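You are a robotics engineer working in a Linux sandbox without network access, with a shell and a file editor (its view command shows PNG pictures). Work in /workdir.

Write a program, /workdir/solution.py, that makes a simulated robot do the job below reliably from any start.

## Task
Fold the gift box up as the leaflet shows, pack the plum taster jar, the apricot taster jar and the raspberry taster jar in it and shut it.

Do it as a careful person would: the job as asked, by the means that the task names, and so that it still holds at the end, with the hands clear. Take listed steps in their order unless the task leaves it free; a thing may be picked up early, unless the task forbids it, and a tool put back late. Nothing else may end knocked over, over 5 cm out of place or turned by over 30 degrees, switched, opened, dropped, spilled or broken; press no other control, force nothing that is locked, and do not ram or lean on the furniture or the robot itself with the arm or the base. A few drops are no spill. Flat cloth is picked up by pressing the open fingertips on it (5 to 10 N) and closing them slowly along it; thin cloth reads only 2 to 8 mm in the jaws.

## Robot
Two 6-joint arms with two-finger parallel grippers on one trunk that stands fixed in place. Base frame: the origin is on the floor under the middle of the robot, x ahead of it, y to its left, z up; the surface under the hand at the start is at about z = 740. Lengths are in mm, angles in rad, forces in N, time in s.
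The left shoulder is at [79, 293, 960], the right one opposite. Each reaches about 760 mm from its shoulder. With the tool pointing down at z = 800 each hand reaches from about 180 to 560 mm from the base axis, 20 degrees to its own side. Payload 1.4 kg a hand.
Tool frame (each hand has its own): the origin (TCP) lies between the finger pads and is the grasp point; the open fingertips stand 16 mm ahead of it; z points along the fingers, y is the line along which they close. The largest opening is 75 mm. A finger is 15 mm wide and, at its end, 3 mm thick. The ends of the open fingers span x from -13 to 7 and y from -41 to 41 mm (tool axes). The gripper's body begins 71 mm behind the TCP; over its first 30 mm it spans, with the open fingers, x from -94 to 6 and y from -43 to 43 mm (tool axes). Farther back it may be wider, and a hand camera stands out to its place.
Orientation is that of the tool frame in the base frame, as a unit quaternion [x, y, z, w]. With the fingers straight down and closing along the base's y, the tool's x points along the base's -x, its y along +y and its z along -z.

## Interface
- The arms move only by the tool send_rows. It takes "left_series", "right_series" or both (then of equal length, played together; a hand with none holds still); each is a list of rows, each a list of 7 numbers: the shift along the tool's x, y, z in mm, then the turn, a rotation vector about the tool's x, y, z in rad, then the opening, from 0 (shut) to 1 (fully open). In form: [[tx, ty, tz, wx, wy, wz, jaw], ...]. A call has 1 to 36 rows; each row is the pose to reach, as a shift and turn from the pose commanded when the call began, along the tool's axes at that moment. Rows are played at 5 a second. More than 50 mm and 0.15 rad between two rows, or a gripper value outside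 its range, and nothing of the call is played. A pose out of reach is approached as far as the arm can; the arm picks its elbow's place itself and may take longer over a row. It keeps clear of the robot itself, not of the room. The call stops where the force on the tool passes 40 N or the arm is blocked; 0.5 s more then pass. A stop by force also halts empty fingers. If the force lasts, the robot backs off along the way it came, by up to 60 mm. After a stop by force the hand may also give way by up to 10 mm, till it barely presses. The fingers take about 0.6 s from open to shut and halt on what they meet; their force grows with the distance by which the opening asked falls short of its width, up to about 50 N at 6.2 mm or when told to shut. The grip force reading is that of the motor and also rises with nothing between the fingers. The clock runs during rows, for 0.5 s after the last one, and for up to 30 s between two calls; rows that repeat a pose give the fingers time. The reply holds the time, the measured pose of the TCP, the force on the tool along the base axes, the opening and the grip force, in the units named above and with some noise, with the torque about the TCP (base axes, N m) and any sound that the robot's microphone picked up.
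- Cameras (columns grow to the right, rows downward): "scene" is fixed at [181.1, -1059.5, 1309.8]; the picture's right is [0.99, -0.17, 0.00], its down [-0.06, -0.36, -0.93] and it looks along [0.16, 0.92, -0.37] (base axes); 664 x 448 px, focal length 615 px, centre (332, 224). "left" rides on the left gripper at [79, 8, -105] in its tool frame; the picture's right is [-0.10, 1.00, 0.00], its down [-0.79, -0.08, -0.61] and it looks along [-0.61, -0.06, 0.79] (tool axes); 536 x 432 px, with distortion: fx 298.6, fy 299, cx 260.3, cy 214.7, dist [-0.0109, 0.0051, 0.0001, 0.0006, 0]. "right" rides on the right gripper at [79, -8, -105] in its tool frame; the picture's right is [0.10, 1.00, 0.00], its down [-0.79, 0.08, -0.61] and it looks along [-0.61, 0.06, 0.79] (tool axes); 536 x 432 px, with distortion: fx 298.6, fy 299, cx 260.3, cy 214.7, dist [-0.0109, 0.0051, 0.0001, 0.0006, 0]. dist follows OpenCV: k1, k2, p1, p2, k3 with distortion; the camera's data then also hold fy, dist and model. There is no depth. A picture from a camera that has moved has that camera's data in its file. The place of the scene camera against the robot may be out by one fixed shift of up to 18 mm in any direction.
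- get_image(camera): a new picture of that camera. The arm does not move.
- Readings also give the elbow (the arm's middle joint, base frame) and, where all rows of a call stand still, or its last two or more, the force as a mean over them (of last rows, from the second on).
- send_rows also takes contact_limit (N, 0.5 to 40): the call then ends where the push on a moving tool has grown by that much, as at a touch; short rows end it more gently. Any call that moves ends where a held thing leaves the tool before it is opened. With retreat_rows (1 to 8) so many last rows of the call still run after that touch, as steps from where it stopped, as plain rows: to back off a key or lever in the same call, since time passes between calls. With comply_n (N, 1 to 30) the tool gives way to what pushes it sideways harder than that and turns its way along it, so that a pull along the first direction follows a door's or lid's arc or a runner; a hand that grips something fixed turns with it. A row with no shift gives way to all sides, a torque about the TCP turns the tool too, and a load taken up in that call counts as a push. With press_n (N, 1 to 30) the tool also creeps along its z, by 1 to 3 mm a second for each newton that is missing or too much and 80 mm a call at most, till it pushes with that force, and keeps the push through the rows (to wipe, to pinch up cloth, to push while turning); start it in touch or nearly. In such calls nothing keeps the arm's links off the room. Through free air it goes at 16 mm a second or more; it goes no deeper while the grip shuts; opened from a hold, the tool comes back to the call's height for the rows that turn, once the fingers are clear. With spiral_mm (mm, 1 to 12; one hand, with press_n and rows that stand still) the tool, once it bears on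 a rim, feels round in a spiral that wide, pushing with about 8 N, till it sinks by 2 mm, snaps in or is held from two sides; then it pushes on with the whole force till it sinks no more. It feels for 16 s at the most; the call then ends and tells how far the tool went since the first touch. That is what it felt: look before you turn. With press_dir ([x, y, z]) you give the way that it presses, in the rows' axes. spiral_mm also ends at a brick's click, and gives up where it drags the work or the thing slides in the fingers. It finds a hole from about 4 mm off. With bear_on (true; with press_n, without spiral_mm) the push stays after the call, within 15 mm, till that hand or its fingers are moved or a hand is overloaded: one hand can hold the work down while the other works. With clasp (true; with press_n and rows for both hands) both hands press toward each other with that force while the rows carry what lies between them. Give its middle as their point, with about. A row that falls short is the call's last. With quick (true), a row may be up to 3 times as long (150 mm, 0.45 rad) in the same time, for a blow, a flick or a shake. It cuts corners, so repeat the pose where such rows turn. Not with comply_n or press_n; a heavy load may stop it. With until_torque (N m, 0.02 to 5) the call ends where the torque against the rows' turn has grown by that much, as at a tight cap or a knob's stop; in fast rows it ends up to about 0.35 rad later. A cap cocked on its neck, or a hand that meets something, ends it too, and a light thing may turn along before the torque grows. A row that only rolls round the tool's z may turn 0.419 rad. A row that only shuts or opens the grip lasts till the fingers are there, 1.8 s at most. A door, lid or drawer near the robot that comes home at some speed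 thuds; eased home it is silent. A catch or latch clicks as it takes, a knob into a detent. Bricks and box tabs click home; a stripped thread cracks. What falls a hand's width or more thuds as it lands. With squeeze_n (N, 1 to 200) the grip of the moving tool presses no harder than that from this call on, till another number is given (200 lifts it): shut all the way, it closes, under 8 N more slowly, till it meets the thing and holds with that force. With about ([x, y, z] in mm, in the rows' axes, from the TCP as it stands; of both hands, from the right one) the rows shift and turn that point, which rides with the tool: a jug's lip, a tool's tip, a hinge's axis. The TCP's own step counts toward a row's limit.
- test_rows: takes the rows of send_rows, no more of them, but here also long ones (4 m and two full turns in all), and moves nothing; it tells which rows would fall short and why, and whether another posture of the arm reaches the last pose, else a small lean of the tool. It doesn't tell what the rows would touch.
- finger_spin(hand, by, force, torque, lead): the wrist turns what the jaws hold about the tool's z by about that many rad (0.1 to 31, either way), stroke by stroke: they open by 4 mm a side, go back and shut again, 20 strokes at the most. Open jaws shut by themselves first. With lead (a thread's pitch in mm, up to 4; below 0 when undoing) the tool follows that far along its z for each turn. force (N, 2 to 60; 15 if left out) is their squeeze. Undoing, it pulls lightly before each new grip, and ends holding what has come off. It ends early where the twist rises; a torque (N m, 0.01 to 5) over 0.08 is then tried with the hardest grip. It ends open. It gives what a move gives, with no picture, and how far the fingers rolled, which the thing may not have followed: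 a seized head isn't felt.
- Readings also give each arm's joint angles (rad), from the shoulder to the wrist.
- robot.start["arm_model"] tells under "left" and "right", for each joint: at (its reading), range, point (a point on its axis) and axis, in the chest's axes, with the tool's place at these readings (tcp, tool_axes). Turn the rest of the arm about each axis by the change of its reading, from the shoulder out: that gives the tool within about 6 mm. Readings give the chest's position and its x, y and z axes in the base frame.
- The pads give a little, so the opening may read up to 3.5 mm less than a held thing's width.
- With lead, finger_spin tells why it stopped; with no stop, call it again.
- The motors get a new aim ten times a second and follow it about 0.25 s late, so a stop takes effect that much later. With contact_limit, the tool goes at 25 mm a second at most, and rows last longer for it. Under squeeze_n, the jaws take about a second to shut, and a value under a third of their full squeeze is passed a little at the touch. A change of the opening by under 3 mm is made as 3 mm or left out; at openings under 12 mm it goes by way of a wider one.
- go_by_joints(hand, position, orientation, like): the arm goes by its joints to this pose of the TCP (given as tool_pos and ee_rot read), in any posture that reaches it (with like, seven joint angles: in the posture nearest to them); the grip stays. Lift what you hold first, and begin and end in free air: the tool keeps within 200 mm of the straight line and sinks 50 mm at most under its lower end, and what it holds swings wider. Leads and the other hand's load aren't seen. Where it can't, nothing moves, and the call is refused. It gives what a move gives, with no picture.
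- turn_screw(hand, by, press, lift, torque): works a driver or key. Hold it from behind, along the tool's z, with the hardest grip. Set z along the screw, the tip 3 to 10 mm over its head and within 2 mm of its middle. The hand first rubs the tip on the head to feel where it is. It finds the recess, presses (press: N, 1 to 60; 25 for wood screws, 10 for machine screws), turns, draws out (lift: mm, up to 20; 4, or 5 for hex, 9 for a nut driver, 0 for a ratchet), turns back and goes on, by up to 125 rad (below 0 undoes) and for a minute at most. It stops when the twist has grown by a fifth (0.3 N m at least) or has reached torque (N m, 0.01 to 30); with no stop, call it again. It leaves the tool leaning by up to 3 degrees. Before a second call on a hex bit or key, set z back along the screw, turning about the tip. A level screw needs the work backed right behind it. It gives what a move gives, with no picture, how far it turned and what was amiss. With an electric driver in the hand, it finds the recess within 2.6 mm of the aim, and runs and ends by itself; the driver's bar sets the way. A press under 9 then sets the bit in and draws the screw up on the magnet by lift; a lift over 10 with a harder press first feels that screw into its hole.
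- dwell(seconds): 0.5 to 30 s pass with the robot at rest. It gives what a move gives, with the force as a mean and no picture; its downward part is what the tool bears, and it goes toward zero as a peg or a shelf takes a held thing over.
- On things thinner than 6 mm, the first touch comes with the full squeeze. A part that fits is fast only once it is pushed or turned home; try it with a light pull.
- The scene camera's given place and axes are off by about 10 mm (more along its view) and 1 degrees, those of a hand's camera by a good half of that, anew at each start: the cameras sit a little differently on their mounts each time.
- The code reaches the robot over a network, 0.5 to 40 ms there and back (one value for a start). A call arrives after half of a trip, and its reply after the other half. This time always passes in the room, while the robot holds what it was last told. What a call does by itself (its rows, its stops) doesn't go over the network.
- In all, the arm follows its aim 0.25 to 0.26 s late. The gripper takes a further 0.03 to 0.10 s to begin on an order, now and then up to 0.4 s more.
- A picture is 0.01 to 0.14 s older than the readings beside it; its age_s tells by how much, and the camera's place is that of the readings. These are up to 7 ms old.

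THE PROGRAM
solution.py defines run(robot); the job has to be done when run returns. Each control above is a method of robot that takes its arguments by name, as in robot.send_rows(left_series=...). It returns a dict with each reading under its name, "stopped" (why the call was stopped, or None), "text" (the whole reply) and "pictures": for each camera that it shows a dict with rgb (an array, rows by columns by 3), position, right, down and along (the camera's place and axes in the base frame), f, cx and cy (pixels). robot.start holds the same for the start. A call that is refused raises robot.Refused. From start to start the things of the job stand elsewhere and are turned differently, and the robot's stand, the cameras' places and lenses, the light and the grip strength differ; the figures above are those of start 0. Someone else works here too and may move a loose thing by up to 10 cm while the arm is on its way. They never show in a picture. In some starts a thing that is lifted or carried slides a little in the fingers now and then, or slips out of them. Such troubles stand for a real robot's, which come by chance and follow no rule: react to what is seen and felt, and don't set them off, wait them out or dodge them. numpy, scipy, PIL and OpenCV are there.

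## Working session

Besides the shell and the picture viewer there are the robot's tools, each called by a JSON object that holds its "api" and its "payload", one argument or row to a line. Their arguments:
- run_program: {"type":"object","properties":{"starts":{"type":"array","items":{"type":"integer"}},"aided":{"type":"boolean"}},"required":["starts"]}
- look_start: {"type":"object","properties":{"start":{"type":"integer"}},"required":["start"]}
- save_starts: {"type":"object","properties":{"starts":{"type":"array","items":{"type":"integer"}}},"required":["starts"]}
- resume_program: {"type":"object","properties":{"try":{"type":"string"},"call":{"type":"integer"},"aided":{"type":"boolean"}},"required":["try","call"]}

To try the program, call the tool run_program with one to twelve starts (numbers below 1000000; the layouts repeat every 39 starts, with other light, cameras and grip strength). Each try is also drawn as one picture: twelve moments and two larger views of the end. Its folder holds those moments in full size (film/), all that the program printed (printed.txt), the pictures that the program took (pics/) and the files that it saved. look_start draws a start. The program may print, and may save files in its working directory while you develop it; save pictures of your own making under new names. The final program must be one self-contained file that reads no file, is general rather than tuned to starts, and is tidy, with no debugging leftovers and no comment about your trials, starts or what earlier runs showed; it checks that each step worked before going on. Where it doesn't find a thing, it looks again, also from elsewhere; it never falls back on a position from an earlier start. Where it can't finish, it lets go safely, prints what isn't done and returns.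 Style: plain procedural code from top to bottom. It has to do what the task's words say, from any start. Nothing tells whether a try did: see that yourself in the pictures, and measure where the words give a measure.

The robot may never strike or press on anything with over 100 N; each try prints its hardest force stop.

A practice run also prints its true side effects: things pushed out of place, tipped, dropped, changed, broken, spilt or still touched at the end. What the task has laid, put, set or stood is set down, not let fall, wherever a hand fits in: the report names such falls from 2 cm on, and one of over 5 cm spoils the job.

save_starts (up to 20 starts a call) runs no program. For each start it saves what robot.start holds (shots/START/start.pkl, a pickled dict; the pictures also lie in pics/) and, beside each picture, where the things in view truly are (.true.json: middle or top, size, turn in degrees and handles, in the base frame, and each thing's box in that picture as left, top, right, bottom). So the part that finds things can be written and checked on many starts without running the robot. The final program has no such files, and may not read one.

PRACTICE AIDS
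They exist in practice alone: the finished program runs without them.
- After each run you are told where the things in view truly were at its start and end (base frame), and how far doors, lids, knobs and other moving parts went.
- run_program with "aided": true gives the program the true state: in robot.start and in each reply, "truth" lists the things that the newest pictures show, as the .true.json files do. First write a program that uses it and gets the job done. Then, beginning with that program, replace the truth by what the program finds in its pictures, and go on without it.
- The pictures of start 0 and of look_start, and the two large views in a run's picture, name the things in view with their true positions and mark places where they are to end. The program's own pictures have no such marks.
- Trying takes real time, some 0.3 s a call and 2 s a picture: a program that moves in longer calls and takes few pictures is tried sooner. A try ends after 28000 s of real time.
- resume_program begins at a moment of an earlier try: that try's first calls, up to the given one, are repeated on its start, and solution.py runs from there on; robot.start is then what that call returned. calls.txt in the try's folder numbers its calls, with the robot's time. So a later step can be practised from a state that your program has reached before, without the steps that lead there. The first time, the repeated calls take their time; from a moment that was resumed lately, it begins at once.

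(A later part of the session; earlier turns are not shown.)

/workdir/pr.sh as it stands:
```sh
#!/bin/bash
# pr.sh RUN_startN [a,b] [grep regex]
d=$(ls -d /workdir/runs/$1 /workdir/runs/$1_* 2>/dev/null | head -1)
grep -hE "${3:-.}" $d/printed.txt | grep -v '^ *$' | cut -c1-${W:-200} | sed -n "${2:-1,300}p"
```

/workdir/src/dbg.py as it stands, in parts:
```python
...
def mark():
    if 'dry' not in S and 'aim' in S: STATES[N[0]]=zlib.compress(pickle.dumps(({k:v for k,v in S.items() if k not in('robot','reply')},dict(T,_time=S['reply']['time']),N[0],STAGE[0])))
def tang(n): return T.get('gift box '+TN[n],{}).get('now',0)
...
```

{"api": "run_program", "payload": {
  "starts": [40,41,50,64,58,39,43,45,47,48,49,51],
  "aided": true
}}

```text
start 40: the simulator could not run this start; take another

start 41: the simulator could not run this start; take another

start 50: the program did not end by itself; ended at 728 s after 265 calls; force stops 2, the hardest at 40 N; side effects: gift box is still touched; gift box right side is still touched; gift box right inner is still touched; picture: runs/087_start50/film.png
truly, at the start (base frame, mm): gift box middle [385.0, 103.0, 741.0], turned 63.0 degrees; plum taster jar middle [352.0, 360.0, 758.0], turned 180.0 degrees; gift box inside top [381.0, 105.0, 743.0], turned 63.0 degrees; apricot taster jar middle [446.0, 369.0, 758.0], turned 5.0 degrees; raspberry taster jar middle [352.0, -202.0, 758.0], turned -145.0 degrees; gift box left inner wall middle [301.0, -65.0, 741.0], turned to 0.0 degrees (shut 90.0, open 0.0); gift box left wall top middle [315.0, -38.0, 741.0], turned to 0.0 degrees (shut 90.0, open 0.0); gift box left outer wall middle [329.0, -10.0, 741.0], turned to -0.0 degrees (shut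 90.0, open 0.0); gift box left back ear middle [260.0, 33.0, 741.0], turned to 0.0 degrees (shut 90.0, open 0.0); gift box left front ear middle [404.0, -39.0, 741.0], turned to -0.0 degrees (shut 90.0, open 0.0); gift box left lid wing middle [192.0, 79.0, 741.0], turned to 0.0 degrees (shut 90.0, open 0.0); gift box right lid wing middle [288.0, 271.0, 741.0], turned to 0.0 degrees (shut 90.0, open 0.0); gift box back wall middle [312.0, 139.0, 741.0], turned to -0.0 degrees (shut 90.0, open 0.0); gift box right back ear middle [366.0, 245.0, 741.0], turned to 0.0 degrees (shut 90.0, open 0.0); gift box front wall middle [458.0, 67.0, 741.0], turned to 0.0 degrees (shut 90.0, open 0.0); gift box lid middle [241.0, 175.0, 741.0], turned to -0.0 degrees (shut 90.0, open 0.0)
truly, at the end (base frame, mm): gift box middle [434.0, 3.0, 741.0], turned -89.0 degrees; gift box inside top [438.0, 3.0, 743.0], turned -89.0 degrees; apricot taster jar middle [444.0, 413.0, 758.0], turned 11.0 degrees; raspberry taster jar middle [421.0, -423.0, 758.0], turned 178.0 degrees; gift box right inner wall middle [435.0, -88.0, 772.0], turned to 108.2 degrees (shut 90.0, open 0.0); gift box right outer wall middle [435.0, -96.0, 769.0], turned to 89.8 degrees (shut 90.0, open 0.0); gift box right front ear middle [405.0, -93.0, 767.0], turned to 90.0 degrees (shut 90.0, open 0.0); gift box right wall top middle [435.0, -92.0, 798.0], turned to 69.6 degrees (shut 90.0, open 0.0); gift box right back ear middle [467.0, -92.0, 769.0], turned to 89.5 degrees (shut 90.0, open 0.0); gift box left front ear middle [403.0, 97.0, 767.0], turned to 89.4 degrees (shut 90.0, open 0.0); gift box front wall middle [380.0, 2.0, 769.0], turned to 91.3 degrees (shut 90.0, open 0.0); gift box left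 back ear middle [465.0, 96.0, 769.0], turned to 96.3 degrees (shut 90.0, open 0.0); gift box left outer wall middle [432.0, 129.0, 742.0], turned to 0.1 degrees (shut 90.0, open 0.0); gift box back wall middle [490.0, 4.0, 769.0], turned to 86.0 degrees (shut 90.0, open 0.0); gift box right lid wing middle [496.0, -103.0, 850.0], turned to -1.4 degrees (shut 90.0, open 0.0); gift box left wall top middle [431.0, 160.0, 742.0], turned to 0.8 degrees (shut 90.0, open 0.0)
truly, parts that move: gift box left inner wall turns from 90 (shut) to 0 (open) degrees: 0 at the start, 0 to 47.6 on the way, 19.4 at the end; gift box left wall top turns from 90 (shut) to 0 (open) degrees: 0 at the start, -0.5 to 2.9 on the way, 0.8 at the end; gift box left outer wall turns from 90 (shut) to 0 (open) degrees: -0 at the start, -0.2 to 1.7 on the way, 0.1 at the end; gift box left back ear turns from 90 (shut) to 0 (open) degrees: 0 at the start, -30.5 to 161.7 on the way, 96.3 at the end; gift box left front ear turns from 90 (shut) to 0 (open) degrees: -0 at the start, -76.8 to 172 on the way, 89.4 at the end; gift box left lid wing turns from 90 (shut) to 0 (open) degrees: 0 at the start, 0 to 0.6 on the way, 0.4 at the end; gift box right lid wing turns from 90 (shut) to 0 (open) degrees: 0 at the start, -3.9 to 1 on the way, -1.4 at the end; gift box back wall turns from 90 (shut) to 0 (open) degrees: -0 at the start, -0.1 to 150.3 on the way, 86 at the end
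r[3 1 -2] op0
#178 under l tip[28 -100 0] err[2 0 -1] op40
#179 140 l tip[25 -20 16] err[-1 -3 -9] op19 front=155 lfe=-58 rfe=-58
#180 alone l tip[25 -20 13] err[-1 -2 -11] op19 front=159 lfe=-66 rfe=-66
#181 pressed l tip[25 -17 13] err[-1 -3 -11] op20 front=162 lfe=-77 rfe=-77
#187 seen 618 de[-3.1 0.8 0.3] front-10 tuck-7 lfe+10 rfe+16 GROSS | box=[352 11 179] front=96 lfe=-41 rfe=-41
#188 === centre_box t=452 real=1922
#188 > carry_box r 
#190 gripped r tip[42 -57 27] err[2 0 -1] op2 box=[353 15 180] front=90
#191 turned r tip[-12 58 31] err[-7 -9 2] op2 box=[419 -1 -90] tilt=2 front=88 lo=2
#196 seen 857 de[-3.3 1.6 0.3] | box=[419 -2 -90] tilt=0
#197 === fold_ears t=480 real=1960
#197 > prise l 
#200 shut l tip[-154 -3 3] err[-4 -3 3] op63 box=[420 3 -90] back=84 lo=-0
#201 rolled l tip[-152 -6 -2] err[-2 -6 -2] op53 box=[420 2 -90] lt=3 li=48
#206 seen 843 de[-4 1.2 -0.1] lt+5 li-8 | box=[420 1 -90] tuck=17 lt=1 li=20
#207 > prise r 
#210 shut r tip[155 -4 3] err[5 -4 3] op62 box=[420 -3 -90]
#211 rolled r tip[151 -5 -1] err[1 -5 -1] op53 box=[420 -2 -90] rt=8 ri=41
#216 seen 854 de[-3.7 0.8 0.8] lt+6 li-9 rt+3 ri-5 | box=[422 0 -91] rt=0 ri=18
#217 > l fold_side_ears 
#218 hold r tip[47 -11 2] err[2 -3 2] op0 back=82
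#219 ear l tip[-60 -46 15] err[-1 -6 -1] op0 lfe=172
#221 ear l tip[-60 46 18] err[-1 4 0] op0 box=[423 0 -91] back=77 lfe=91 lbe=162
#227 seen 869 de[-3.6 1.5 0.4] tuck+3 lfe-8 lbe-4 lt+6 li-9 rt+3 ri-6 | lfe=89 lbe=96
#228 > r fold_side_ears 
#229 hold l tip[-48 -11 3] err[-3 -3 3] op0
#230 ear r tip[59 -47 15] err[0 -7 -1] op0 rfe=172
#232 ear r tip[59 47 20] err[1 3 2] op0 box=[424 0 -90] rfe=90 rbe=164
#238 seen 769 de[-3.2 1.3 -0.1] lfe-8 lt+6 li-9 rfe-9 rt+3 ri-6 GROSS | rbe=86
#239 > draw_walls_in r
#241 in r tip[96 3 51] err[-3 3 6] op30 box=[423 1 -91] back=92 rbe=88 rw=-4
#243 in r tip[98 -5 50] err[-1 -5 5] op30 box=[432 2 -89] front=92 back=87 rbe=86 rw=-1
#249 seen 850 de[-3.7 1.3 0.1] tuck+3 lfe-8 lt+6 li-10 rfe-9 rt+3 ri-6 | box=[433 3 -89]
#250 === fold_sides t=671 real=2310
#250 > r raise_side
#251 hold l tip[-49 -9 3] err[-4 -1 3] op0
#252 under r tip[199 1 2] err[3 1 1] op40
#253 97 r tip[98 -1 94] err[-2 -1 1] op40 rbe=88 ro=77 rt=7 ri=30
#259 seen 872 de[-3.4 1.2 0.1] tuck+3 lfe-8 lt+6 li-10 rfe-9 rt+5 ri-8 | rbe=86 ro=37 rt=1 ri=20
#260 > r roll_side
#261 hold l tip[-50 -9 3] err[-5 -1 3] op0
#263 ridge r tip[85 -7 45] err[2 -5 -8] op34 rbe=90 ro=90 rt=98 ri=28
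#264 c r tip[82 -6 22] err[0 -4 0] op22 rt=95 ri=65

start 64: the program did not end by itself; ended at 600 s after 212 calls; force stops 0; side effects: none; picture: runs/087_start64/film.png
truly, at the start (base frame, mm): gift box middle [298.0, 156.0, 741.0], turned 150.0 degrees; plum taster jar middle [318.0, 306.0, 758.0], turned 161.0 degrees; gift box inside top [296.0, 152.0, 743.0], turned 150.0 degrees; apricot taster jar middle [486.0, 361.0, 758.0], turned 150.0 degrees; raspberry taster jar middle [453.0, -220.0, 758.0], turned -23.0 degrees; gift box front wall middle [338.0, 226.0, 741.0], turned to 0.0 degrees (shut 90.0, open 0.0); gift box lid middle [218.0, 15.0, 741.0], turned to -0.0 degrees (shut 90.0, open 0.0); gift box right front ear middle [235.0, 284.0, 741.0], turned to -0.0 degrees (shut 90.0, open 0.0); gift box back wall middle [258.0, 85.0, 741.0], turned to -0.0 degrees (shut 90.0, open 0.0); gift box left lid wing middle [311.0, -38.0, 741.0], turned to 0.0 degrees (shut 90.0, open 0.0); gift box left back ear middle [362.0, 28.0, 741.0], turned to 0.0 degrees (shut 90.0, open 0.0); gift box tuck flap middle [181.0, -51.0, 741.0], turned to -0.0 degrees (shut 90.0, open 0.0); gift box right outer wall middle [188.0, 218.0, 741.0], turned to -0.0 degrees (shut 90.0, open 0.0); gift box right wall top middle [162.0, 233.0, 741.0], turned to -0.0 degrees (shut 90.0, open 0.0); gift box left outer wall middle [408.0, 94.0, 741.0], turned to -0.0 degrees (shut 90.0, open 0.0); gift box left front ear middle [441.0, 167.0, 741.0], turned to -0.0 degrees (shut 90.0, open 0.0)
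truly, at the end (base frame, mm): gift box middle [428.0, -8.0, 741.0], turned -88.0 degrees; plum taster jar middle [409.0, 446.0, 758.0], turned 179.0 degrees; gift box inside top [432.0, -8.0, 743.0], turned -88.0 degrees; apricot taster jar middle [516.0, 416.0, 758.0], turned 155.0 degrees; raspberry taster jar middle [459.0, -422.0, 758.0], turned -52.0 degrees; gift box left lid wing middle [489.0, 101.0, 849.0], turned to 0.2 degrees (shut 90.0, open 0.0); gift box right lid wing middle [495.0, -113.0, 849.0], turned to 0.5 degrees (shut 90.0, open 0.0); gift box left front ear middle [395.0, 87.0, 767.0], turned to 87.2 degrees (shut 90.0, open 0.0); gift box right front ear middle [400.0, -104.0, 767.0], turned to 89.4 degrees (shut 90.0, open 0.0); gift box left inner wall middle [422.0, 178.0, 751.0], turned to 19.4 degrees (shut 90.0, open 0.0); gift box right inner wall middle [433.0, -193.0, 751.0], turned to 17.9 degrees (shut 90.0, open 0.0); gift box tuck flap middle [493.0, -6.0, 924.0], turned to 14.9 degrees (shut 90.0, open 0.0); gift box left wall top middle [423.0, 149.0, 742.0], turned to 0.6 degrees (shut 90.0, open 0.0); gift box left back ear middle [458.0, 90.0, 770.0], turned to 85.4 degrees (shut 90.0, open 0.0); gift box right wall top middle [432.0, -165.0, 742.0], turned to 1.0 degrees (shut 90.0, open 0.0); gift box left outer wall middle [424.0, 118.0, 742.0], turned to 0.0 degrees (shut 90.0, open 0.0)
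truly, parts that move: gift box front wall turns from 90 (shut) to 0 (open) degrees: 0 at the start, 0 to 151.5 on the way, 90.6 at the end; gift box lid turns from 90 (shut) to 0 (open) degrees: -0 at the start, -0.4 to 10.5 on the way, -0.4 at the end; gift box right front ear turns from 90 (shut) to 0 (open) degrees: -0 at the start, -36.9 to 169.3 on the way, 89.4 at the end; gift box back wall turns from 90 (shut) to 0 (open) degrees: -0 at the start, -0.1 to 149.7 on the way, 84.8 at the end; gift box left lid wing turns from 90 (shut) to 0 (open) degrees: 0 at the start, 0 to 0.2 on the way, 0.2 at the end; gift box left back ear turns from 90 (shut) to 0 (open) degrees: 0 at the start, -29 to 162.9 on the way, 85.4 at the end; gift box tuck flap turns from 90 (shut) to 0 (open) degrees: -0 at the start, -0 to 36.3 on the way, 14.9 at the end; gift box right outer wall turns from 90 (shut) to 0 (open) degrees: -0 at the start, -0.2 to 0.5 on the way, 0.5 at the end
5 211 -1] err[5 5 -1] op46 tuck=36
#118 seen 678 de[0.3 6 0.1] | tuck=13
#119 > lift_lid r
#120 hold l tip[-21 -35 0] err[-1 0 0] op0
#121 under r tip[11 256 1] err[1 1 0] op40
#122 108 r tip[11 -3 178] err[1 -2 0] op40 box=[374 33 178] back=98 lid=10 tuck=19
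#128 seen 510 de[0.5 6.8 0 ] GROSS | back=45 lid=1 tuck=15
#129 > fold_back_wall r
#130 hold l tip[-22 -35 0] err[-2 0 0] op0 box=[375 33 178]
#131 140 r tip[10 18 36] err[0 2 2] op0 back=138 lbe=-6 rbe=-6
#132 alone r tip[11 19 34] err[1 2 -1] op0 back=140 lbe=-8 rbe=-8
#133 pressed r tip[15 19 21] err[5 7 -5] op0 back=150 lbe=-29 rbe=-29
#139 seen 592 de[-0.2 4.9 0.1] tuck-4 | box=[375 39 178] back=87 lbe=-16 rbe=-16
#140 > fold_front_wall l
#141 hold r tip[-4 11 -3] err[1 4 -3] op0
#142 under l tip[27 -101 1] err[1 -1 0] op40
#143 140 l tip[14 -25 22] err[-12 -8 -2] op19 box=[375 38 178] front=144 lfe=-21 rfe=-21
#144 alone l tip[14 -24 20] err[-12 -7 -4] op19 front=148 lfe=-28 rfe=-28
#145 pressed l tip[16 -19 19] err[-10 -5 -5] op20 box=[374 37 178] front=152 lfe=-37 rfe=-37
#151 seen 622 de[0.3 5.6 0.2] tuck-4 | box=[364 17 -179] front=88 back=85 lfe=-21 rfe=-21
#152 === centre_box t=378 real=1817
#152 > carry_box r 
#154 gripped r tip[42 -55 26] err[2 2 -2] op2 box=[364 18 -179]
#155 turned r tip[9 73 30] err[-4 -4 1] op2 box=[411 -11 -90] tilt=2 lo=2
#160 seen 813 de[-0 5.3 0.3] | tilt=0
#161 === fold_ears t=408 real=1859
#161 > prise l 
#164 shut l tip[-155 -3 3] err[-5 -3 3] op61 box=[411 -7 -90] lo=-0
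#165 rolled l tip[-154 -6 -2] err[-4 -6 -2] op50 box=[411 -8 -90] li=47
#170 seen 820 de[0 5.3 0.1] li-5 | box=[412 -9 -90] li=20
#171 > prise r 
#174 shut r tip[156 -4 2] err[6 -4 2] op62 box=[412 -12 -90]
#175 rolled r tip[151 -4 -1] err[1 -4 -1] op53 rt=5 ri=45
#180 seen 821 de[0.1 5.3 0.4] li-6 ri-6 | rt=1 ri=18
#181 > l fold_side_ears 
#182 hold r tip[47 -13 1] err[2 -5 1] op0
#183 ear l tip[-61 -46 16] err[-2 -6 0] op0 front=83 lfe=166
#185 ear l tip[-60 46 20] err[-1 4 3] op0 back=75 lfe=87 lbe=163
#191 seen 785 de[0.7 5.3 0.2] lfe-6 li-6 ri-6 | lbe=86
#192 > r fold_side_ears 
#193 hold l tip[-48 -11 2] err[-3 -3 2] op0
#194 ear r tip[60 -48 16] err[1 -6 -1] op0 box=[413 -12 -90] rfe=169
#196 ear r tip[60 47 20] err[2 3 2] op0 rfe=90 rbe=164
#202 seen 820 de[0.1 5.1 0.3] lfe-7 li-6 rfe-10 ri-6 GROSS | rbe=86
#203 > draw_walls_in r
#205 in r tip[98 -1 46] err[-1 -1 1] op30 box=[416 -12 -90] front=92 back=89 rbe=88
#207 in r tip[99 -6 50] err[0 -6 5] op30 box=[426 -10 -89] back=85 rbe=86

start 58: the program ran to its end; ended at 1410 s after 484 calls; force stops 1, the hardest at 40 N; side effects: none; picture: runs/087_start58/film.png
truly, at the start (base frame, mm): gift box middle [471.0, 159.0, 741.0], turned -104.0 degrees; plum taster jar middle [439.0, 356.0, 758.0], turned 5.0 degrees; gift box inside top [475.0, 158.0, 743.0], turned -104.0 degrees; apricot taster jar middle [630.0, 378.0, 758.0], turned -137.0 degrees; raspberry taster jar middle [529.0, -187.0, 758.0], turned 27.0 degrees; gift box right front ear middle [364.0, 64.0, 741.0], turned to -0.0 degrees (shut 90.0, open 0.0); gift box right inner wall middle [425.0, -23.0, 741.0], turned to 0.0 degrees (shut 90.0, open 0.0); gift box right wall top middle [432.0, 7.0, 741.0],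 turned to 0.0 degrees (shut 90.0, open 0.0); gift box right outer wall middle [440.0, 36.0, 741.0], turned to -0.0 degrees (shut 90.0, open 0.0); gift box front wall middle [393.0, 179.0, 741.0], turned to 0.0 degrees (shut 90.0, open 0.0); gift box left front ear middle [423.0, 293.0, 741.0], turned to -0.0 degrees (shut 90.0, open 0.0); gift box right back ear middle [519.0, 24.0, 741.0], turned to 0.0 degrees (shut 90.0, open 0.0); gift box left outer wall middle [503.0, 281.0, 741.0], turned to -0.0 degrees (shut 90.0, open 0.0); gift box left wall top middle [510.0, 310.0, 741.0], turned to 0.0 degrees (shut 90.0, open 0.0); gift box left inner wall middle [518.0, 340.0, 741.0], turned to 0.0 degrees (shut 90.0, open 0.0); gift box back wall middle [550.0, 138.0, 741.0], turned to -0.0 degrees (shut 90.0, open 0.0)
truly, at the end (base frame, mm): gift box middle [412.0, -9.0, 741.0], turned -90.0 degrees; gift box right wall top middle [412.0, -104.0, 796.0], turned to 93.4 degrees (shut 90.0, open 0.0); gift box right outer wall middle [412.0, -108.0, 769.0], turned to 89.5 degrees (shut 90.0, open 0.0); gift box left wall top middle [411.0, 86.0, 796.0], turned to 93.6 degrees (shut 90.0, open 0.0); gift box right inner wall middle [412.0, -100.0, 769.0], turned to 85.9 degrees (shut 90.0, open 0.0); gift box right lid wing middle [412.0, -95.0, 774.0], turned to 91.8 degrees (shut 90.0, open 0.0); gift box left outer wall middle [411.0, 90.0, 769.0], turned to 89.5 degrees (shut 90.0, open 0.0); gift box left inner wall middle [411.0, 82.0, 769.0], turned to 85.7 degrees (shut 90.0, open 0.0); gift box left lid wing middle [411.0, 77.0, 774.0], turned to 92.0 degrees (shut 90.0, open 0.0); gift box front wall middle [357.0, -9.0, 769.0], turned to 89.1 degrees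 (shut 90.0, open 0.0); gift box tuck flap middle [360.0, -9.0, 768.0], turned to 88.5 degrees (shut 90.0, open 0.0); gift box lid middle [412.0, -9.0, 794.0], turned to 91.1 degrees (shut 90.0, open 0.0); gift box back wall middle [465.0, -9.0, 769.0], turned to 91.3 degrees (shut 90.0, open 0.0)
truly, parts that move: gift box right front ear turns from 90 (shut) to 0 (open) degrees: -0 at the start, -78.3 to 170.6 on the way, 89.5 at the end; gift box right inner wall turns from 90 (shut) to 0 (open) degrees: 0 at the start, -0.1 to 110.7 on the way, 85.9 at the end; gift box right wall top turns from 90 (shut) to 0 (open) degrees: 0 at the start, 0 to 96.2 on the way, 93.4 at the end; gift box right outer wall turns from 90 (shut) to 0 (open) degrees: -0 at the start, -0.2 to 90.8 on the way, 89.5 at the end; gift box front wall turns from 90 (shut) to 0 (open) degrees: 0 at the start, 0 to 163 on the way, 89.1 at the end; gift box left front ear turns from 90 (shut) to 0 (open) degrees: -0 at the start, -78.3 to 171.4 on the way, 89.5 at the end; gift box right back ear turns from 90 (shut) to 0 (open) degrees: 0 at the start, -29.6 to 165.4 on the way, 89.5 at the end; gift box left outer wall turns from 90 (shut) to 0 (open) degrees: -0 at the start, -0.2 to 90.4 on the way, 89.5 at the end

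start 39: the simulator could not run this start; take another

start 43: the simulator could not run this start; take another

start 45: the simulator could not run this start; take another

start 47: the program ran to its end; ended at 1192 s after 415 calls; force stops 0; side effects: none; picture: runs/087_start47/film.png
truly, at the start (base frame, mm): gift box middle [519.0, -67.0, 741.0], turned 15.0 degrees; plum taster jar middle [348.0, 143.0, 758.0], turned 87.0 degrees; gift box inside top [518.0, -63.0, 743.0], turned 15.0 degrees; apricot taster jar middle [376.0, 395.0, 758.0], turned -153.0 degrees; raspberry taster jar middle [509.0, -373.0, 758.0], turned -38.0 degrees; gift box left lid wing middle [374.0, 63.0, 741.0], turned to 0.0 degrees (shut 90.0, open 0.0); gift box left back ear middle [384.0, -20.0, 741.0], turned to 0.0 degrees (shut 90.0, open 0.0); gift box tuck flap middle [457.0, 163.0, 741.0], turned to -0.0 degrees (shut 90.0, open 0.0); gift box lid middle [477.0, 89.0, 741.0], turned to -0.0 degrees (shut 90.0, open 0.0); gift box left inner wall middle [338.0, -115.0, 741.0], turned to 0.0 degrees (shut 90.0, open 0.0); gift box left wall top middle [367.0, -107.0, 741.0], turned to 0.0 degrees (shut 90.0, open 0.0); gift box back wall middle [498.0, 12.0, 741.0], turned to -0.0 degrees (shut 90.0, open 0.0); gift box left outer wall middle [397.0, -99.0, 741.0], turned to -0.0 degrees (shut 90.0, open 0.0); gift box left front ear middle [425.0, -175.0, 741.0], turned to -0.0 degrees (shut 90.0, open 0.0); gift box right lid wing middle [580.0, 118.0, 741.0], turned to 0.0 degrees (shut 90.0, open 0.0); gift box right back ear middle [613.0, 42.0, 741.0], turned to 0.0 degrees (shut 90.0, open 0.0)
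truly, at the end (base frame, mm): gift box right wall top middle [421.0, -109.0, 796.0], turned to 94.2 degrees (shut 90.0, open 0.0); gift box right outer wall middle [422.0, -113.0, 769.0], turned to 89.5 degrees (shut 90.0, open 0.0); gift box left wall top middle [418.0, 81.0, 796.0], turned to 93.4 degrees (shut 90.0, open 0.0); gift box right inner wall middle [421.0, -106.0, 769.0], turned to 85.0 degrees (shut 90.0, open 0.0); gift box right lid wing middle [422.0, -101.0, 774.0], turned to 91.4 degrees (shut 90.0, open 0.0); gift box left outer wall middle [418.0, 84.0, 769.0], turned to 89.5 degrees (shut 90.0, open 0.0); gift box left inner wall middle [418.0, 77.0, 769.0], turned to 85.8 degrees (shut 90.0, open 0.0); gift box left lid wing middle [419.0, 72.0, 774.0], turned to 91.8 degrees (shut 90.0, open 0.0); gift box front wall middle [365.0, -15.0, 769.0], turned to 89.1 degrees (shut 90.0, open 0.0); gift box tuck flap middle [368.0, -15.0, 768.0], turned to 88.3 degrees (shut 90.0, open 0.0); gift box lid middle [420.0, -14.0, 794.0], turned to 91.2 degrees (shut 90.0, open 0.0); gift box back wall middle [473.0, -13.0, 769.0], turned to 91.3 degrees (shut 90.0, open 0.0)
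truly, parts that move: gift box left lid wing turns from 90 (shut) to 0 (open) degrees: 0 at the start, -0.4 to 172 on the way, 91.8 at the end; gift box left back ear turns from 90 (shut) to 0 (open) degrees: 0 at the start, -29.8 to 161.4 on the way, 89.5 at the end; gift box tuck flap turns from 90 (shut) to 0 (open) degrees: -0 at the start, -0 to 129 on the way, 88.3 at the end; gift box lid turns from 90 (shut) to 0 (open) degrees: -0 at the start, -8.1 to 91.2 on the way, 91.2 at the end; gift box left inner wall turns from 90 (shut) to 0 (open) degrees: 0 at the start, 0 to 111.3 on the way, 85.8 at the end; gift box left wall top turns from 90 (shut) to 0 (open) degrees: 0 at the start, 0 to 98.3 on the way, 93.4 at the end; gift box back wall turns from 90 (shut) to 0 (open) degrees: -0 at the start, -0.1 to 150.1 on the way, 91.3 at the end; gift box left outer wall turns from 90 (shut) to 0 (open) degrees: -0 at the start, -0.2 to 90.4 on the way, 89.5 at the end

start 48: the simulator could not run this start; take another

start 49: the program did not end by itself; ended at 944 s after 329 calls; force stops 0; side effects: none; picture: runs/087_start49/film.png
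truly, at the start (base frame, mm): gift box middle [369.0, -13.0, 741.0], turned -93.0 degrees; plum taster jar middle [291.0, 211.0, 758.0], turned 40.0 degrees; gift box inside top [373.0, -13.0, 743.0], turned -93.0 degrees; apricot taster jar middle [475.0, 266.0, 758.0], turned 54.0 degrees; raspberry taster jar middle [398.0, -356.0, 758.0], turned 122.0 degrees; gift box left inner wall middle [381.0, 174.0, 741.0], turned to 0.0 degrees (shut 90.0, open 0.0); gift box right front ear middle [282.0, -126.0, 741.0], turned to -0.0 degrees (shut 90.0, open 0.0); gift box left wall top middle [379.0, 144.0, 741.0], turned to 0.0 degrees (shut 90.0, open 0.0); gift box right outer wall middle [362.0, -138.0, 741.0], turned to -0.0 degrees (shut 90.0, open 0.0); gift box right wall top middle [360.0, -169.0, 741.0], turned to 0.0 degrees (shut 90.0, open 0.0); gift box left outer wall middle [377.0, 113.0, 741.0], turned to -0.0 degrees (shut 90.0, open 0.0); gift box right inner wall middle [358.0, -199.0, 741.0], turned to 0.0 degrees (shut 90.0, open 0.0); gift box left front ear middle [297.0, 111.0, 741.0], turned to -0.0 degrees (shut 90.0, open 0.0); gift box front wall middle [288.0, -8.0, 741.0], turned to 0.0 degrees (shut 90.0, open 0.0); gift box right back ear middle [442.0, -136.0, 741.0], turned to 0.0 degrees (shut 90.0, open 0.0); gift box left back ear middle [457.0, 101.0, 741.0], turned to 0.0 degrees (shut 90.0, open 0.0)
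truly, at the end (base frame, mm): gift box middle [404.0, -17.0, 741.0], turned -91.0 degrees; plum taster jar middle [420.0, -15.0, 761.0], turned 57.0 degrees; gift box inside top [408.0, -17.0, 743.0], turned -91.0 degrees; apricot taster jar middle [382.0, 19.0, 761.0], turned 64.0 degrees; raspberry taster jar middle [419.0, -422.0, 758.0], turned 112.0 degrees; gift box right lid wing middle [459.0, -125.0, 850.0], turned to -1.1 degrees (shut 90.0, open 0.0); gift box right wall top middle [403.0, -112.0, 796.0], turned to 94.0 degrees (shut 90.0, open 0.0); gift box right outer wall middle [402.0, -116.0, 769.0], turned to 89.5 degrees (shut 90.0, open 0.0); gift box left lid wing middle [461.0, 89.0, 850.0], turned to 0.3 degrees (shut 90.0, open 0.0); gift box left wall top middle [405.0, 78.0, 796.0], turned to 94.6 degrees (shut 90.0, open 0.0); gift box left front ear middle [375.0, 78.0, 768.0], turned to 89.5 degrees (shut 90.0, open 0.0); gift box left inner wall middle [405.0, 74.0, 769.0], turned to 84.7 degrees (shut 90.0, open 0.0); gift box left back ear middle [436.0, 77.0, 768.0], turned to 89.5 degrees (shut 90.0, open 0.0); gift box tuck flap middle [457.0, -18.0, 925.0], turned to 11.3 degrees (shut 90.0, open 0.0); gift box front wall middle [350.0, -16.0, 769.0], turned to 90.3 degrees (shut 90.0, open 0.0); gift box lid middle [460.0, -18.0, 849.0], turned to -0.8 degrees (shut 90.0, open 0.0)
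truly, parts that move: gift box left inner wall turns from 90 (shut) to 0 (open) degrees: 0 at the start, 0 to 106.7 on the way, 84.7 at the end; gift box right front ear turns from 90 (shut) to 0 (open) degrees: -0 at the start, -39.1 to 168.8 on the way, 89.5 at the end; gift box left wall top turns from 90 (shut) to 0 (open) degrees: 0 at the start, 0 to 98.8 on the way, 94.6 at the end; gift box right outer wall turns from 90 (shut) to 0 (open) degrees: -0 at the start, -0.1 to 91.1 on the way, 89.5 at the end; gift box right wall top turns from 90 (shut) to 0 (open) degrees: 0 at the start, -0.1 to 95 on the way, 94 at the end; gift box left outer wall turns from 90 (shut) to 0 (open) degrees: -0 at the start, -0.2 to 90.1 on the way, 89.5 at the end; gift box right inner wall turns from 90 (shut) to 0 (open) degrees: 0 at the start, 0 to 109.7 on the way, 85.3 at the end; gift box left front ear turns from 90 (shut) to 0 (open) degrees: -0 at the start, -39.1 to 165.8 on the way, 89.5 at the end
ront=90 rbe=94 ro=90 rt=89 ri=34
#229 c r tip[81 -10 21] err[-1 -8 -1] op22 rbe=89 rt=94 ri=67
#230 pinch 9.0 r tip[96 -8 36] err[1 -6 0] op9 rt=70 ri=110
#231 slid r tip[97 -20 11] err[2 -24 -22] op9 back=87 rt=84 ri=97 SOUND click, click
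#233 open r tip[98 -13 18] err[3 -11 3] op15
#234 back r tip[84 -2 56] err[2 0 -2] op33
#235 set r tip[80 -16 37] err[0 -14 -14] op44 rt=95 ri=86
#241 seen 786 de[0.6 2.8 0.6] lfe-6 lt+4 li-8 rfe-9 rbe-4 rt-3 | tuck=12
#242 > r level_wall_top
#243 hold l tip[-49 -12 0] err[-4 -4 0] op0
#245 set r tip[78 -16 37] err[-2 -14 -14] op45
#251 seen 781 de[0.8 2.5 0.6] lfe-6 lt+4 li-8 |
#252 > l raise_side
#253 hold r tip[47 -16 -1] err[2 -8 -1] op0
#254 under l tip[-199 1 1] err[-3 1 -1] op40
#255 97 l tip[-99 -1 92] err[1 -1 -1] op40 lo=76 lt=8 li=33
#261 seen 801 de[1.1 2.8 0.6] lfe-6 lt+5 li-8 GROSS | lo=36 lt=1 li=21
#262 > l roll_side
#263 hold r tip[46 -16 -1] err[1 -8 -1] op0
#265 ridge l tip[-85 -11 41] err[-2 -9 -12] op35 lfe=90 lbe=90 lo=90 lt=99 li=28
#266 c l tip[-82 -8 23] err[0 -6 1] op21 lt=94 li=67
#267 pinch 8.9 l tip[-96 -7 38] err[-1 -5 2] op9 box=[427 2 -89] lt=74 li=107
#268 slid l tip[-99 -15 12] err[-4 -19 -21] op9 lt=87 li=94 SOUND click, click
#270 open l tip[-95 -7 18] err[0 -5 2] op15 back=89
#271 back l tip[-84 -3 55] err[-2 -1 -3] op33 box=[427 1 -89]
#272 set l tip[-81 -11 39] err[-1 -9 -12] op44 lt=95 li=85
#278 seen 810 de[0.5 2.2 0.5] lfe-8 lt-16 li+6 GROSS | box=[427 2 -89]
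#279 > l level_wall_top
#280 hold r tip[46 -15 0] err[1 -7 0] op0
#282 set l tip[-80 -10 38] err[0 -8 -13] op44
#288 seen 793 de[0.9 2.3 0.7] | box=[427 3 -89]
#289 === pack_jars t=845 real=2831
#289 > carry_box l 
#291 gripped l tip[-40 -59 28] err[0 -2 0] op3 box=[422 2 -89]
#292 turned l tip[-22 -76 29] err[0 -1 0] op3 box=[404 -17 -91]
#297 seen 851 de[0.9 2.2 0.6] |
#302 jars [425 -420]e6 [530 425]e10 [420 425]e8
#303 > pack l 
#305 jar [422 425 740] [420 425 740]
#307 picked l tip[-440 13 34] err[-1 2 -1] op42 pjar=[424 419 758]
#308 carried l tip[-1 18 39] err[-1 1 3] op42 pjar=[421 -17 762]
#310 open l tip[-2 19 38] err[-2 2 2] op51 pjar=[421 -17 761]
#315 seen 850 de[0.8 2.4 0.6] | pjar=[420 -15 761]
#316 packed [((0, 17), ([-3., 18]))]
#320 jars [425 -420]e6 [530 425]e10
#321 > pack l 
#323 jar [532 426 740] [530 425 740]
#325 picked l tip[-442 122 35] err[-1 1 0] op42 ajar=[534 419 759]
#326 carried l tip[-38 -21 39] err[0 1 3] op42 ajar=[382 19 763]t4
#328 open l tip[-37 -21 40] err[1 1 4] op51 ajar=[382 18 761]

start 51: the program did not end by itself; ended at 244 s after 129 calls; force stops 0; side effects: gift box is still touched; gift box back is still touched; picture: runs/087_start51/film.png
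truly, at the start (base frame, mm): gift box middle [565.0, -59.0, 741.0], turned 115.0 degrees; plum taster jar middle [461.0, 290.0, 758.0], turned -110.0 degrees; gift box inside top [562.0, -61.0, 743.0], turned 115.0 degrees; apricot taster jar middle [370.0, 122.0, 758.0], turned -99.0 degrees; raspberry taster jar middle [526.0, -329.0, 758.0], turned -25.0 degrees; gift box tuck flap middle [349.0, -159.0, 741.0], turned to -0.0 degrees (shut 90.0, open 0.0); gift box right lid wing middle [373.0, -30.0, 741.0], turned to 0.0 degrees (shut 90.0, open 0.0); gift box lid middle [419.0, -127.0, 741.0], turned to -0.0 degrees (shut 90.0, open 0.0); gift box right inner wall middle [487.0, 111.0, 741.0], turned to 0.0 degrees (shut 90.0, open 0.0); gift box right wall top middle [499.0, 83.0, 741.0], turned to 0.0 degrees (shut 90.0, open 0.0); gift box back wall middle [491.0, -94.0, 741.0], turned to -0.0 degrees (shut 90.0, open 0.0); gift box left lid wing middle [463.0, -225.0, 741.0], turned to 0.0 degrees (shut 90.0, open 0.0); gift box right back ear middle [443.0, 15.0, 741.0], turned to 0.0 degrees (shut 90.0, open 0.0); gift box right outer wall middle [512.0, 55.0, 741.0], turned to -0.0 degrees (shut 90.0, open 0.0); gift box left back ear middle [542.0, -201.0, 741.0], turned to 0.0 degrees (shut 90.0, open 0.0); gift box right front ear middle [588.0, 82.0, 741.0], turned to -0.0 degrees (shut 90.0, open 0.0)
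truly, at the end (base frame, mm): gift box middle [397.0, 32.0, 741.0], turned 177.0 degrees; gift box inside top [397.0, 28.0, 743.0], turned 177.0 degrees; raspberry taster jar middle [528.0, -419.0, 758.0], turned -35.0 degrees; gift box back wall middle [395.0, -1.0, 760.0], turned to 137.6 degrees (shut 90.0, open 0.0); gift box front wall middle [401.0, 113.0, 747.0], turned to 12.4 degrees (shut 90.0, open 0.0); gift box lid middle [398.0, 58.0, 814.0], turned to 0.3 degrees (shut 90.0, open 0.0); gift box left front ear middle [519.0, 106.0, 747.0], turned to 0.1 degrees (shut 90.0, open 0.0); gift box right lid wing middle [291.0, 64.0, 814.0], turned to 0.7 degrees (shut 90.0, open 0.0); gift box right back ear middle [277.0, 3.0, 761.0], turned to -4.9 degrees (shut 90.0, open 0.0); gift box left lid wing middle [505.0, 53.0, 814.0], turned to 0.3 degrees (shut 90.0, open 0.0); gift box tuck flap middle [401.0, 118.0, 859.0], turned to 16.6 degrees (shut 90.0, open 0.0); gift box left outer wall middle [523.0, 26.0, 741.0], turned to 0.0 degrees (shut 90.0, open 0.0); gift box right outer wall middle [271.0, 39.0, 741.0], turned to 0.0 degrees (shut 90.0, open 0.0); gift box left back ear middle [513.0, -10.0, 761.0], turned to -4.9 degrees (shut 90.0, open 0.0); gift box right front ear middle [283.0, 118.0, 747.0], turned to 0.1 degrees (shut 90.0, open 0.0); gift box left wall top middle [553.0, 24.0, 742.0], turned to 0.0 degrees (shut 90.0, open 0.0)
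truly, parts that move: gift box tuck flap turns from 90 (shut) to 0 (open) degrees: -0 at the start, -0.1 to 37.1 on the way, 16.6 at the end; gift box right lid wing turns from 90 (shut) to 0 (open) degrees: 0 at the start, 0 to 0.7 on the way, 0.7 at the end; gift box lid turns from 90 (shut) to 0 (open) degrees: -0 at the start, -0.1 to 10.5 on the way, 0.3 at the end; gift box right inner wall turns from 90 (shut) to 0 (open) degrees: 0 at the start, 0 to 0 on the way, -0 at the end; gift box right wall top turns from 90 (shut) to 0 (open) degrees: 0 at the start, 0 to 0 on the way, -0 at the end; gift box back wall turns from 90 (shut) to 0 (open) degrees: -0 at the start, -0 to 137.6 on the way, 137.6 at the end; gift box left lid wing turns from 90 (shut) to 0 (open) degrees: 0 at the start, 0 to 0.3 on the way, 0.3 at the end; gift box right back ear turns from 90 (shut) to 0 (open) degrees: 0 at the start, -4.9 to 0.5 on the way, -4.9 at the end
#0 === find_everything t=0 real=0 box=[565 -59 115] pjar=[461 290 758] ajar=[370 122 758] rjar=[526 -329 758]
#10 seen 829 de[3 -1 -0.3] |
#10 === clear_the_room t=8 real=12
#14 jars [465 295]e6 [530 -335]e7 [370 130]e8
#17 jar [374 122 740] [370 130 740]
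#19 picked l tip[250 104 33] err[1 2 -2] op42 ajar=[370 121 759]
#20 carried l tip[580 -58 33] err[2 1 0] op42 ajar=[383 492 759]
#27 jars [465 295]e6 [530 -335]e7 [390 495]e8 ajar=[383 492 758]
#30 jar [465 290 740] [465 295 740]
#32 picked l tip[364 -48 34] err[1 2 -1] op42
#33 carried l tip[477 -116 34] err[2 0 1] op42 pjar=[476 422 759]
#40 jars [530 -335]e7 [480 430]e9 [390 495]e8 pjar=[476 422 758]
#43 jar [528 -333 740] [530 -335 740]
#45 picked r tip[-231 151 36] err[-1 -2 1] op42 rjar=[526 -332 758]
#46 carried r tip[-313 186 35] err[-2 1 2] op42 rjar=[528 -419 759]
#53 jars [480 425]e5 [390 495]e8 [530 -425]e6 rjar=[528 -419 758]
#54 === place_blank t=69 real=84
#54 goal [390 28.3 180 ]
#54 drag [390 28.3 180 ] [70 80 -60 235]
#54 > drag 
#56 dragged l tip[111 211 4] err[0 -11 4] op0 box=[440 29 160]
#56 dragged r tip[-82 189 1] err[2 20 1] op0
#57 dragged l tip[113 221 4] err[2 -1 4] op0 box=[423 39 167]
#57 dragged r tip[-77 176 1] err[7 7 1] op0
#62 seen 535 de[2.8 -0.4 -0.3] | box=[418 41 168]
#63 drag [390 28.3 180 ] [0 -80 -60 235]
#63 > drag 
#65 dragged l tip[35 -63 4] err[-9 -3 4] op0 box=[400 36 174]
#65 dragged r tip[-71 239 1] err[11 3 1] op0
#66 dragged l tip[40 -61 3] err[-4 -1 3] op0 box=[397 35 176]
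#66 dragged r tip[-73 238 1] err[8 3 1] op0
#67 dragged l tip[41 -61 3] err[-4 -1 3] op0
#67 dragged r tip[-74 238 1] err[7 3 1] op0
#73 seen 518 de[1.8 -0.7 -0.3] | box=[397 35 177]
#74 === raise_long_walls t=112 real=144
#96 seen 513 de[1.3 -0.9 -0.3] |
#97 > prise l 
#100 shut l tip[-18 -51 0] err[4 -5 0] op60 box=[397 38 177]
#101 rolled l tip[-17 -49 -3] err[5 -3 -3] op51 box=[397 37 177] front=34
#106 seen 511 de[1.2 -0.9 -0.3] | front=12
#107 > prise r 
#110 shut r tip[14 211 2] err[4 6 2] op55 box=[397 32 177]
#111 rolled r tip[15 210 -1] err[5 5 -1] op47 box=[397 33 177] tuck=37
#116 seen 497 de[0.8 -0.3 -0.1] | tuck=15
#117 > lift_lid r
#118 hold l tip[-19 -35 -1] err[1 0 -1] op0
#119 under r tip[11 257 1] err[1 2 0] op40
#120 108 r tip[10 -4 178] err[0 -3 0] op40 back=98 lid=10 tuck=21
#126 seen 447 de[1.3 -0.6 -0.2] | box=[396 33 177] back=45 lid=1 tuck=17
#127 > fold_back_wall r
#128 hold l tip[-19 -36 -2] err[1 -1 -2] op0 box=[397 32 177]
```

```bash
cd /workdir; ls runs | grep 087; for s in 50 64 49 51 47 58; do echo "--- $s"; grep -E '===|Error|Trace|refus|end real' runs/087_start$s/printed.txt | cut -c1-60 | tr '\n' ';'; echo; tail -3 runs/087_start$s/calls.txt; done; uptime; df -h /workdir | tail -1; free -m | head -2
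```

```text
087_start39
087_start40
087_start41
087_start43
087_start45
087_start47
087_start48
087_start49
087_start50
087_start51
087_start58
087_start64
--- 50
#0 === find_everything t=0 real=0 box=[385 103 63] pjar=[352;#10 === clear_the_room t=9 real=14;#66 === place_blank t=69 real=88;#100 === raise_long_walls t=138 real=207;#188 === centre_box t=452 real=1922;#197 === fold_ears t=480 real=1960;#250 === fold_sides t=671 real=2310;
263 712.9 s send_rows
264 716.9 s send_rows
265 728.5 s send_rows
--- 64
#0 === find_everything t=0 real=0 box=[298 156 150] pjar=[31;#10 === clear_the_room t=8 real=14;#54 === place_blank t=66 real=81;#73 === raise_long_walls t=107 real=142;#152 === centre_box t=378 real=1817;#161 === fold_ears t=408 real=1859;
210 568.5 s send_rows
211 570.3 s get_image
212 600.4 s get_image
--- 49
#0 === find_everything t=0 real=0 box=[369 -13 -93] pjar=[29;#10 === clear_the_room t=8 real=13;#58 === place_blank t=69 real=92;#77 === raise_long_walls t=110 real=160;#153 === centre_box t=371 real=1853;#162 === fold_ears t=401 real=1896;#215 === fold_sides t=594 real=2276;#289 === pack_jars t=845 real=2831;
327 935.5 s send_rows
328 937.8 s send_rows
329 943.6 s send_rows
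--- 51
#0 === find_everything t=0 real=0 box=[565 -59 115] pjar=[46;#10 === clear_the_room t=8 real=12;#54 === place_blank t=69 real=84;#74 === raise_long_walls t=112 real=144;
127 230.9 s send_rows
128 236.1 s send_rows
129 244.2 s send_rows
--- 47
#0 === find_everything t=0 real=0 box=[519 -67 15] pjar=[348;#10 === clear_the_room t=8 real=12;#54 === place_blank t=67 real=85;#72 === raise_long_walls t=105 real=140;#158 === centre_box t=389 real=1881;#167 === fold_ears t=419 real=1928;#220 === fold_sides t=615 real=2314;#306 === pack_jars t=884 real=2983;#369 === fold_wings t=1057 real=3340;#389 === shut_box t=1126 real=3482;#415 end real=3602;
413 1187.4 s get_image
414 1188.0 s get_image
415 1191.5 s send_rows
--- 58
#0 === find_everything t=0 real=0 box=[471 159 -104] pjar=[4;#10 === clear_the_room t=9 real=14;#54 === place_blank t=68 real=89;#84 === raise_long_walls t=134 real=197;#228 === centre_box t=649 real=2334;#237 === fold_ears t=678 real=2367;#299 === fold_sides t=901 real=2894;#375 === pack_jars t=1139 real=3439;#438 === fold_wings t=1278 real=3632;#458 === shut_box t=1347 real=3742;#484 end real=3866;
482 1405.8 s get_image
483 1406.3 s get_image
484 1409.8 s send_rows
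 20:02:46 up 13:30,  0 users,  load average: 0.01, 0.22, 2.42
/dev/vda        252G   17G   65G  21% /
               total        used        free      shared  buff/cache   available
Mem:            3984         367        2806          13        1060        3617
```

```bash
cd /workdir && sed -i "s/if k not in('robot','reply')}/if k not in('robot','reply','views')}/" src/dbg.py && rm -f runs/087_*/states.pkl; for s in 58 50 47 49; do echo "--- $s"; ./pr.sh 087_start$s 1,500 | sed -n '/> fold_front/,/=== centre/p' | cut -c1-150 | sed -E 's/ [apr]jar=\[[^]]*\](t[0-9]+)?//g' | grep -v under | head -44; done
```

```text
--- 58
#158 > fold_front_wall l
#159 hold r tip[-1 7 0] err[4 0 0] op0
#161 140 l tip[13 -26 21] err[-13 -8 -3] op19 front=145 lfe=-21 rfe=-21
#162 alone l tip[14 -24 19] err[-12 -7 -6] op19 box=[405 24 -177] front=148 lfe=-28 rfe=-28
#163 pressed l tip[16 -19 18] err[-10 -4 -6] op20 box=[404 21 -176] front=152 lfe=-37 rfe=-37
#169 seen 480 de[-1.4 -2.9 0.4] front-37 lfe+9 rfe+9 rbe+7 GROSS | box=[396 2 -174] front=87 back=85 lfe=-19 rfe=-19
#170 > fold_front_wall l
#171 hold r tip[-1 7 0] err[4 0 0] op0
#173 ! l tip[27 4 45] err[0 0 0] op19 box=[395 2 -174] front=121 STOP row 21 (left hand): the arm was blocked (hand on something outside); 
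#173 HALT STOP row 21 (left hand): the arm was blocked (hand on something outside); 
#176 ! l tip[48 -43 156] err[0 0 0] op29 box=[378 19 -171] front=89 back=78 SHORT left row 11 (row 11: the arm would meet the other arm; short by 10.0
#183 seen 386 de[-0.8 -2.5 0.6] front-34 lfe+8 rfe+9 rbe+7 GROSS |
#186 > fold_front_wall l
#187 hold r tip[-1 5 0] err[4 -2 0] op0
#189 140 l tip[30 -5 28] err[4 12 3] op19 box=[378 20 -171] front=142
#190 alone l tip[31 -8 23] err[5 9 -1] op19 box=[377 26 -171] front=148 lfe=-30 rfe=-30
#191 pressed l tip[32 -11 0] err[6 3 -24] op20 box=[376 35 -174] tilt=4 front=90 lfe=-19 rfe=-19
#191 HALT
#200 seen 389 de[-1.4 -2.9 0.5] rfe+9 rbe+7 GROSS | box=[375 37 -174] tilt=0
#201 > fold_front_wall l
#202 hold r tip[0 7 0] err[5 0 0] op0
#204 140 l tip[30 -7 28] err[4 10 3] op19 front=143 lfe=-22 rfe=-22
#205 alone l tip[30 -10 23] err[4 8 -1] op19 box=[374 43 -175] front=149 lfe=-34 rfe=-34
#206 pressed l tip[32 -11 0] err[6 3 -24] op20 box=[372 50 -177] tilt=1 lfe=-42 rfe=-42
#206 HALT
#215 seen 410 de[-1.6 -2.7 0.6] front-35 lfe+10 rfe+15 rbe+7 GROSS | box=[371 55 -178] tilt=0 front=92 lfe=-25 rfe=-25
#216 > fold_front_wall l
#217 hold r tip[0 7 0] err[5 0 0] op0
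#219 140 l tip[32 -16 19] err[6 1 -6] op19 front=153 lfe=-51 rfe=-51
#220 alone l tip[33 -19 13] err[7 -1 -11] op19 box=[370 55 -178] tilt=4 front=159 lfe=-65 rfe=-65
#221 pressed l tip[33 -23 10] err[7 -9 -14] op20 tilt=6 front=163 lfe=-78 rfe=-78
#227 seen 437 de[-1.5 -2.2 0.4] lfe+5 rfe+32 rbe+7 GROSS | box=[372 39 -176] tilt=0 front=97 lfe=-42 rfe=-42
#228 === centre_box t=649 real=2334
--- 50
#164 > fold_front_wall l
#165 hold r tip[-4 8 -2] err[1 1 -2] op0
#167 140 l tip[10 -26 21] err[-16 -9 -3] op19 front=145 lfe=-23 rfe=-23
#168 alone l tip[10 -25 19] err[-16 -8 -5] op19 front=149 lfe=-30 rfe=-30
#169 pressed l tip[11 -18 20] err[-15 -4 -4] op20 box=[367 35 176] front=154 lfe=-44 rfe=-44
#175 seen 627 de[-3.8 0.2 0.6] front-36 tuck-8 lfe+12 rfe+11 GROSS | box=[354 20 177] front=88 back=86 lfe=-25 rfe=-25
#176 > fold_front_wall l
#177 hold r tip[-2 8 -2] err[3 1 -2] op0
#179 140 l tip[25 -20 16] err[-1 -3 -9] op19 front=155 lfe=-58 rfe=-58
#180 alone l tip[25 -20 13] err[-1 -2 -11] op19 front=159 lfe=-66 rfe=-66
#181 pressed l tip[25 -17 13] err[-1 -3 -11] op20 front=162 lfe=-77 rfe=-77
#187 seen 618 de[-3.1 0.8 0.3] front-10 tuck-7 lfe+10 rfe+16 GROSS | box=[352 11 179] front=96 lfe=-41 rfe=-41
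#188 === centre_box t=452 real=1922
--- 47
#146 > fold_front_wall r
#147 hold l tip[1 7 -2] err[-4 0 -2] op0
#149 140 r tip[-18 -24 21] err[8 -7 -3] op19 front=144 lfe=-21 rfe=-21
#150 alone r tip[-19 -23 19] err[7 -5 -5] op19 front=149 lfe=-30 rfe=-30
#151 pressed r tip[-24 -22 16] err[2 -8 -9] op20 box=[399 -37 2] lfe=-34 rfe=-34
#157 seen 647 de[-2 1.8 -0.2] tuck-3 | box=[395 -17 -2] front=84 lfe=-17 rfe=-17
#158 === centre_box t=389 real=1881
--- 49
#141 > fold_front_wall l
#142 hold r tip[0 6 -4] err[5 -1 -4] op0
#144 140 l tip[17 -24 21] err[-9 -6 -3] op20 front=145 lfe=-22 rfe=-22
#145 alone l tip[18 -22 19] err[-8 -5 -6] op20 front=149 lfe=-30 rfe=-30
#146 pressed l tip[21 -19 17] err[-5 -5 -7] op20 box=[387 31 180] front=152 lfe=-39 rfe=-39
#152 seen 634 de[0.4 1.6 0.8] | box=[379 15 -177] front=85 lfe=-21 rfe=-21
#153 === centre_box t=371 real=1853
```

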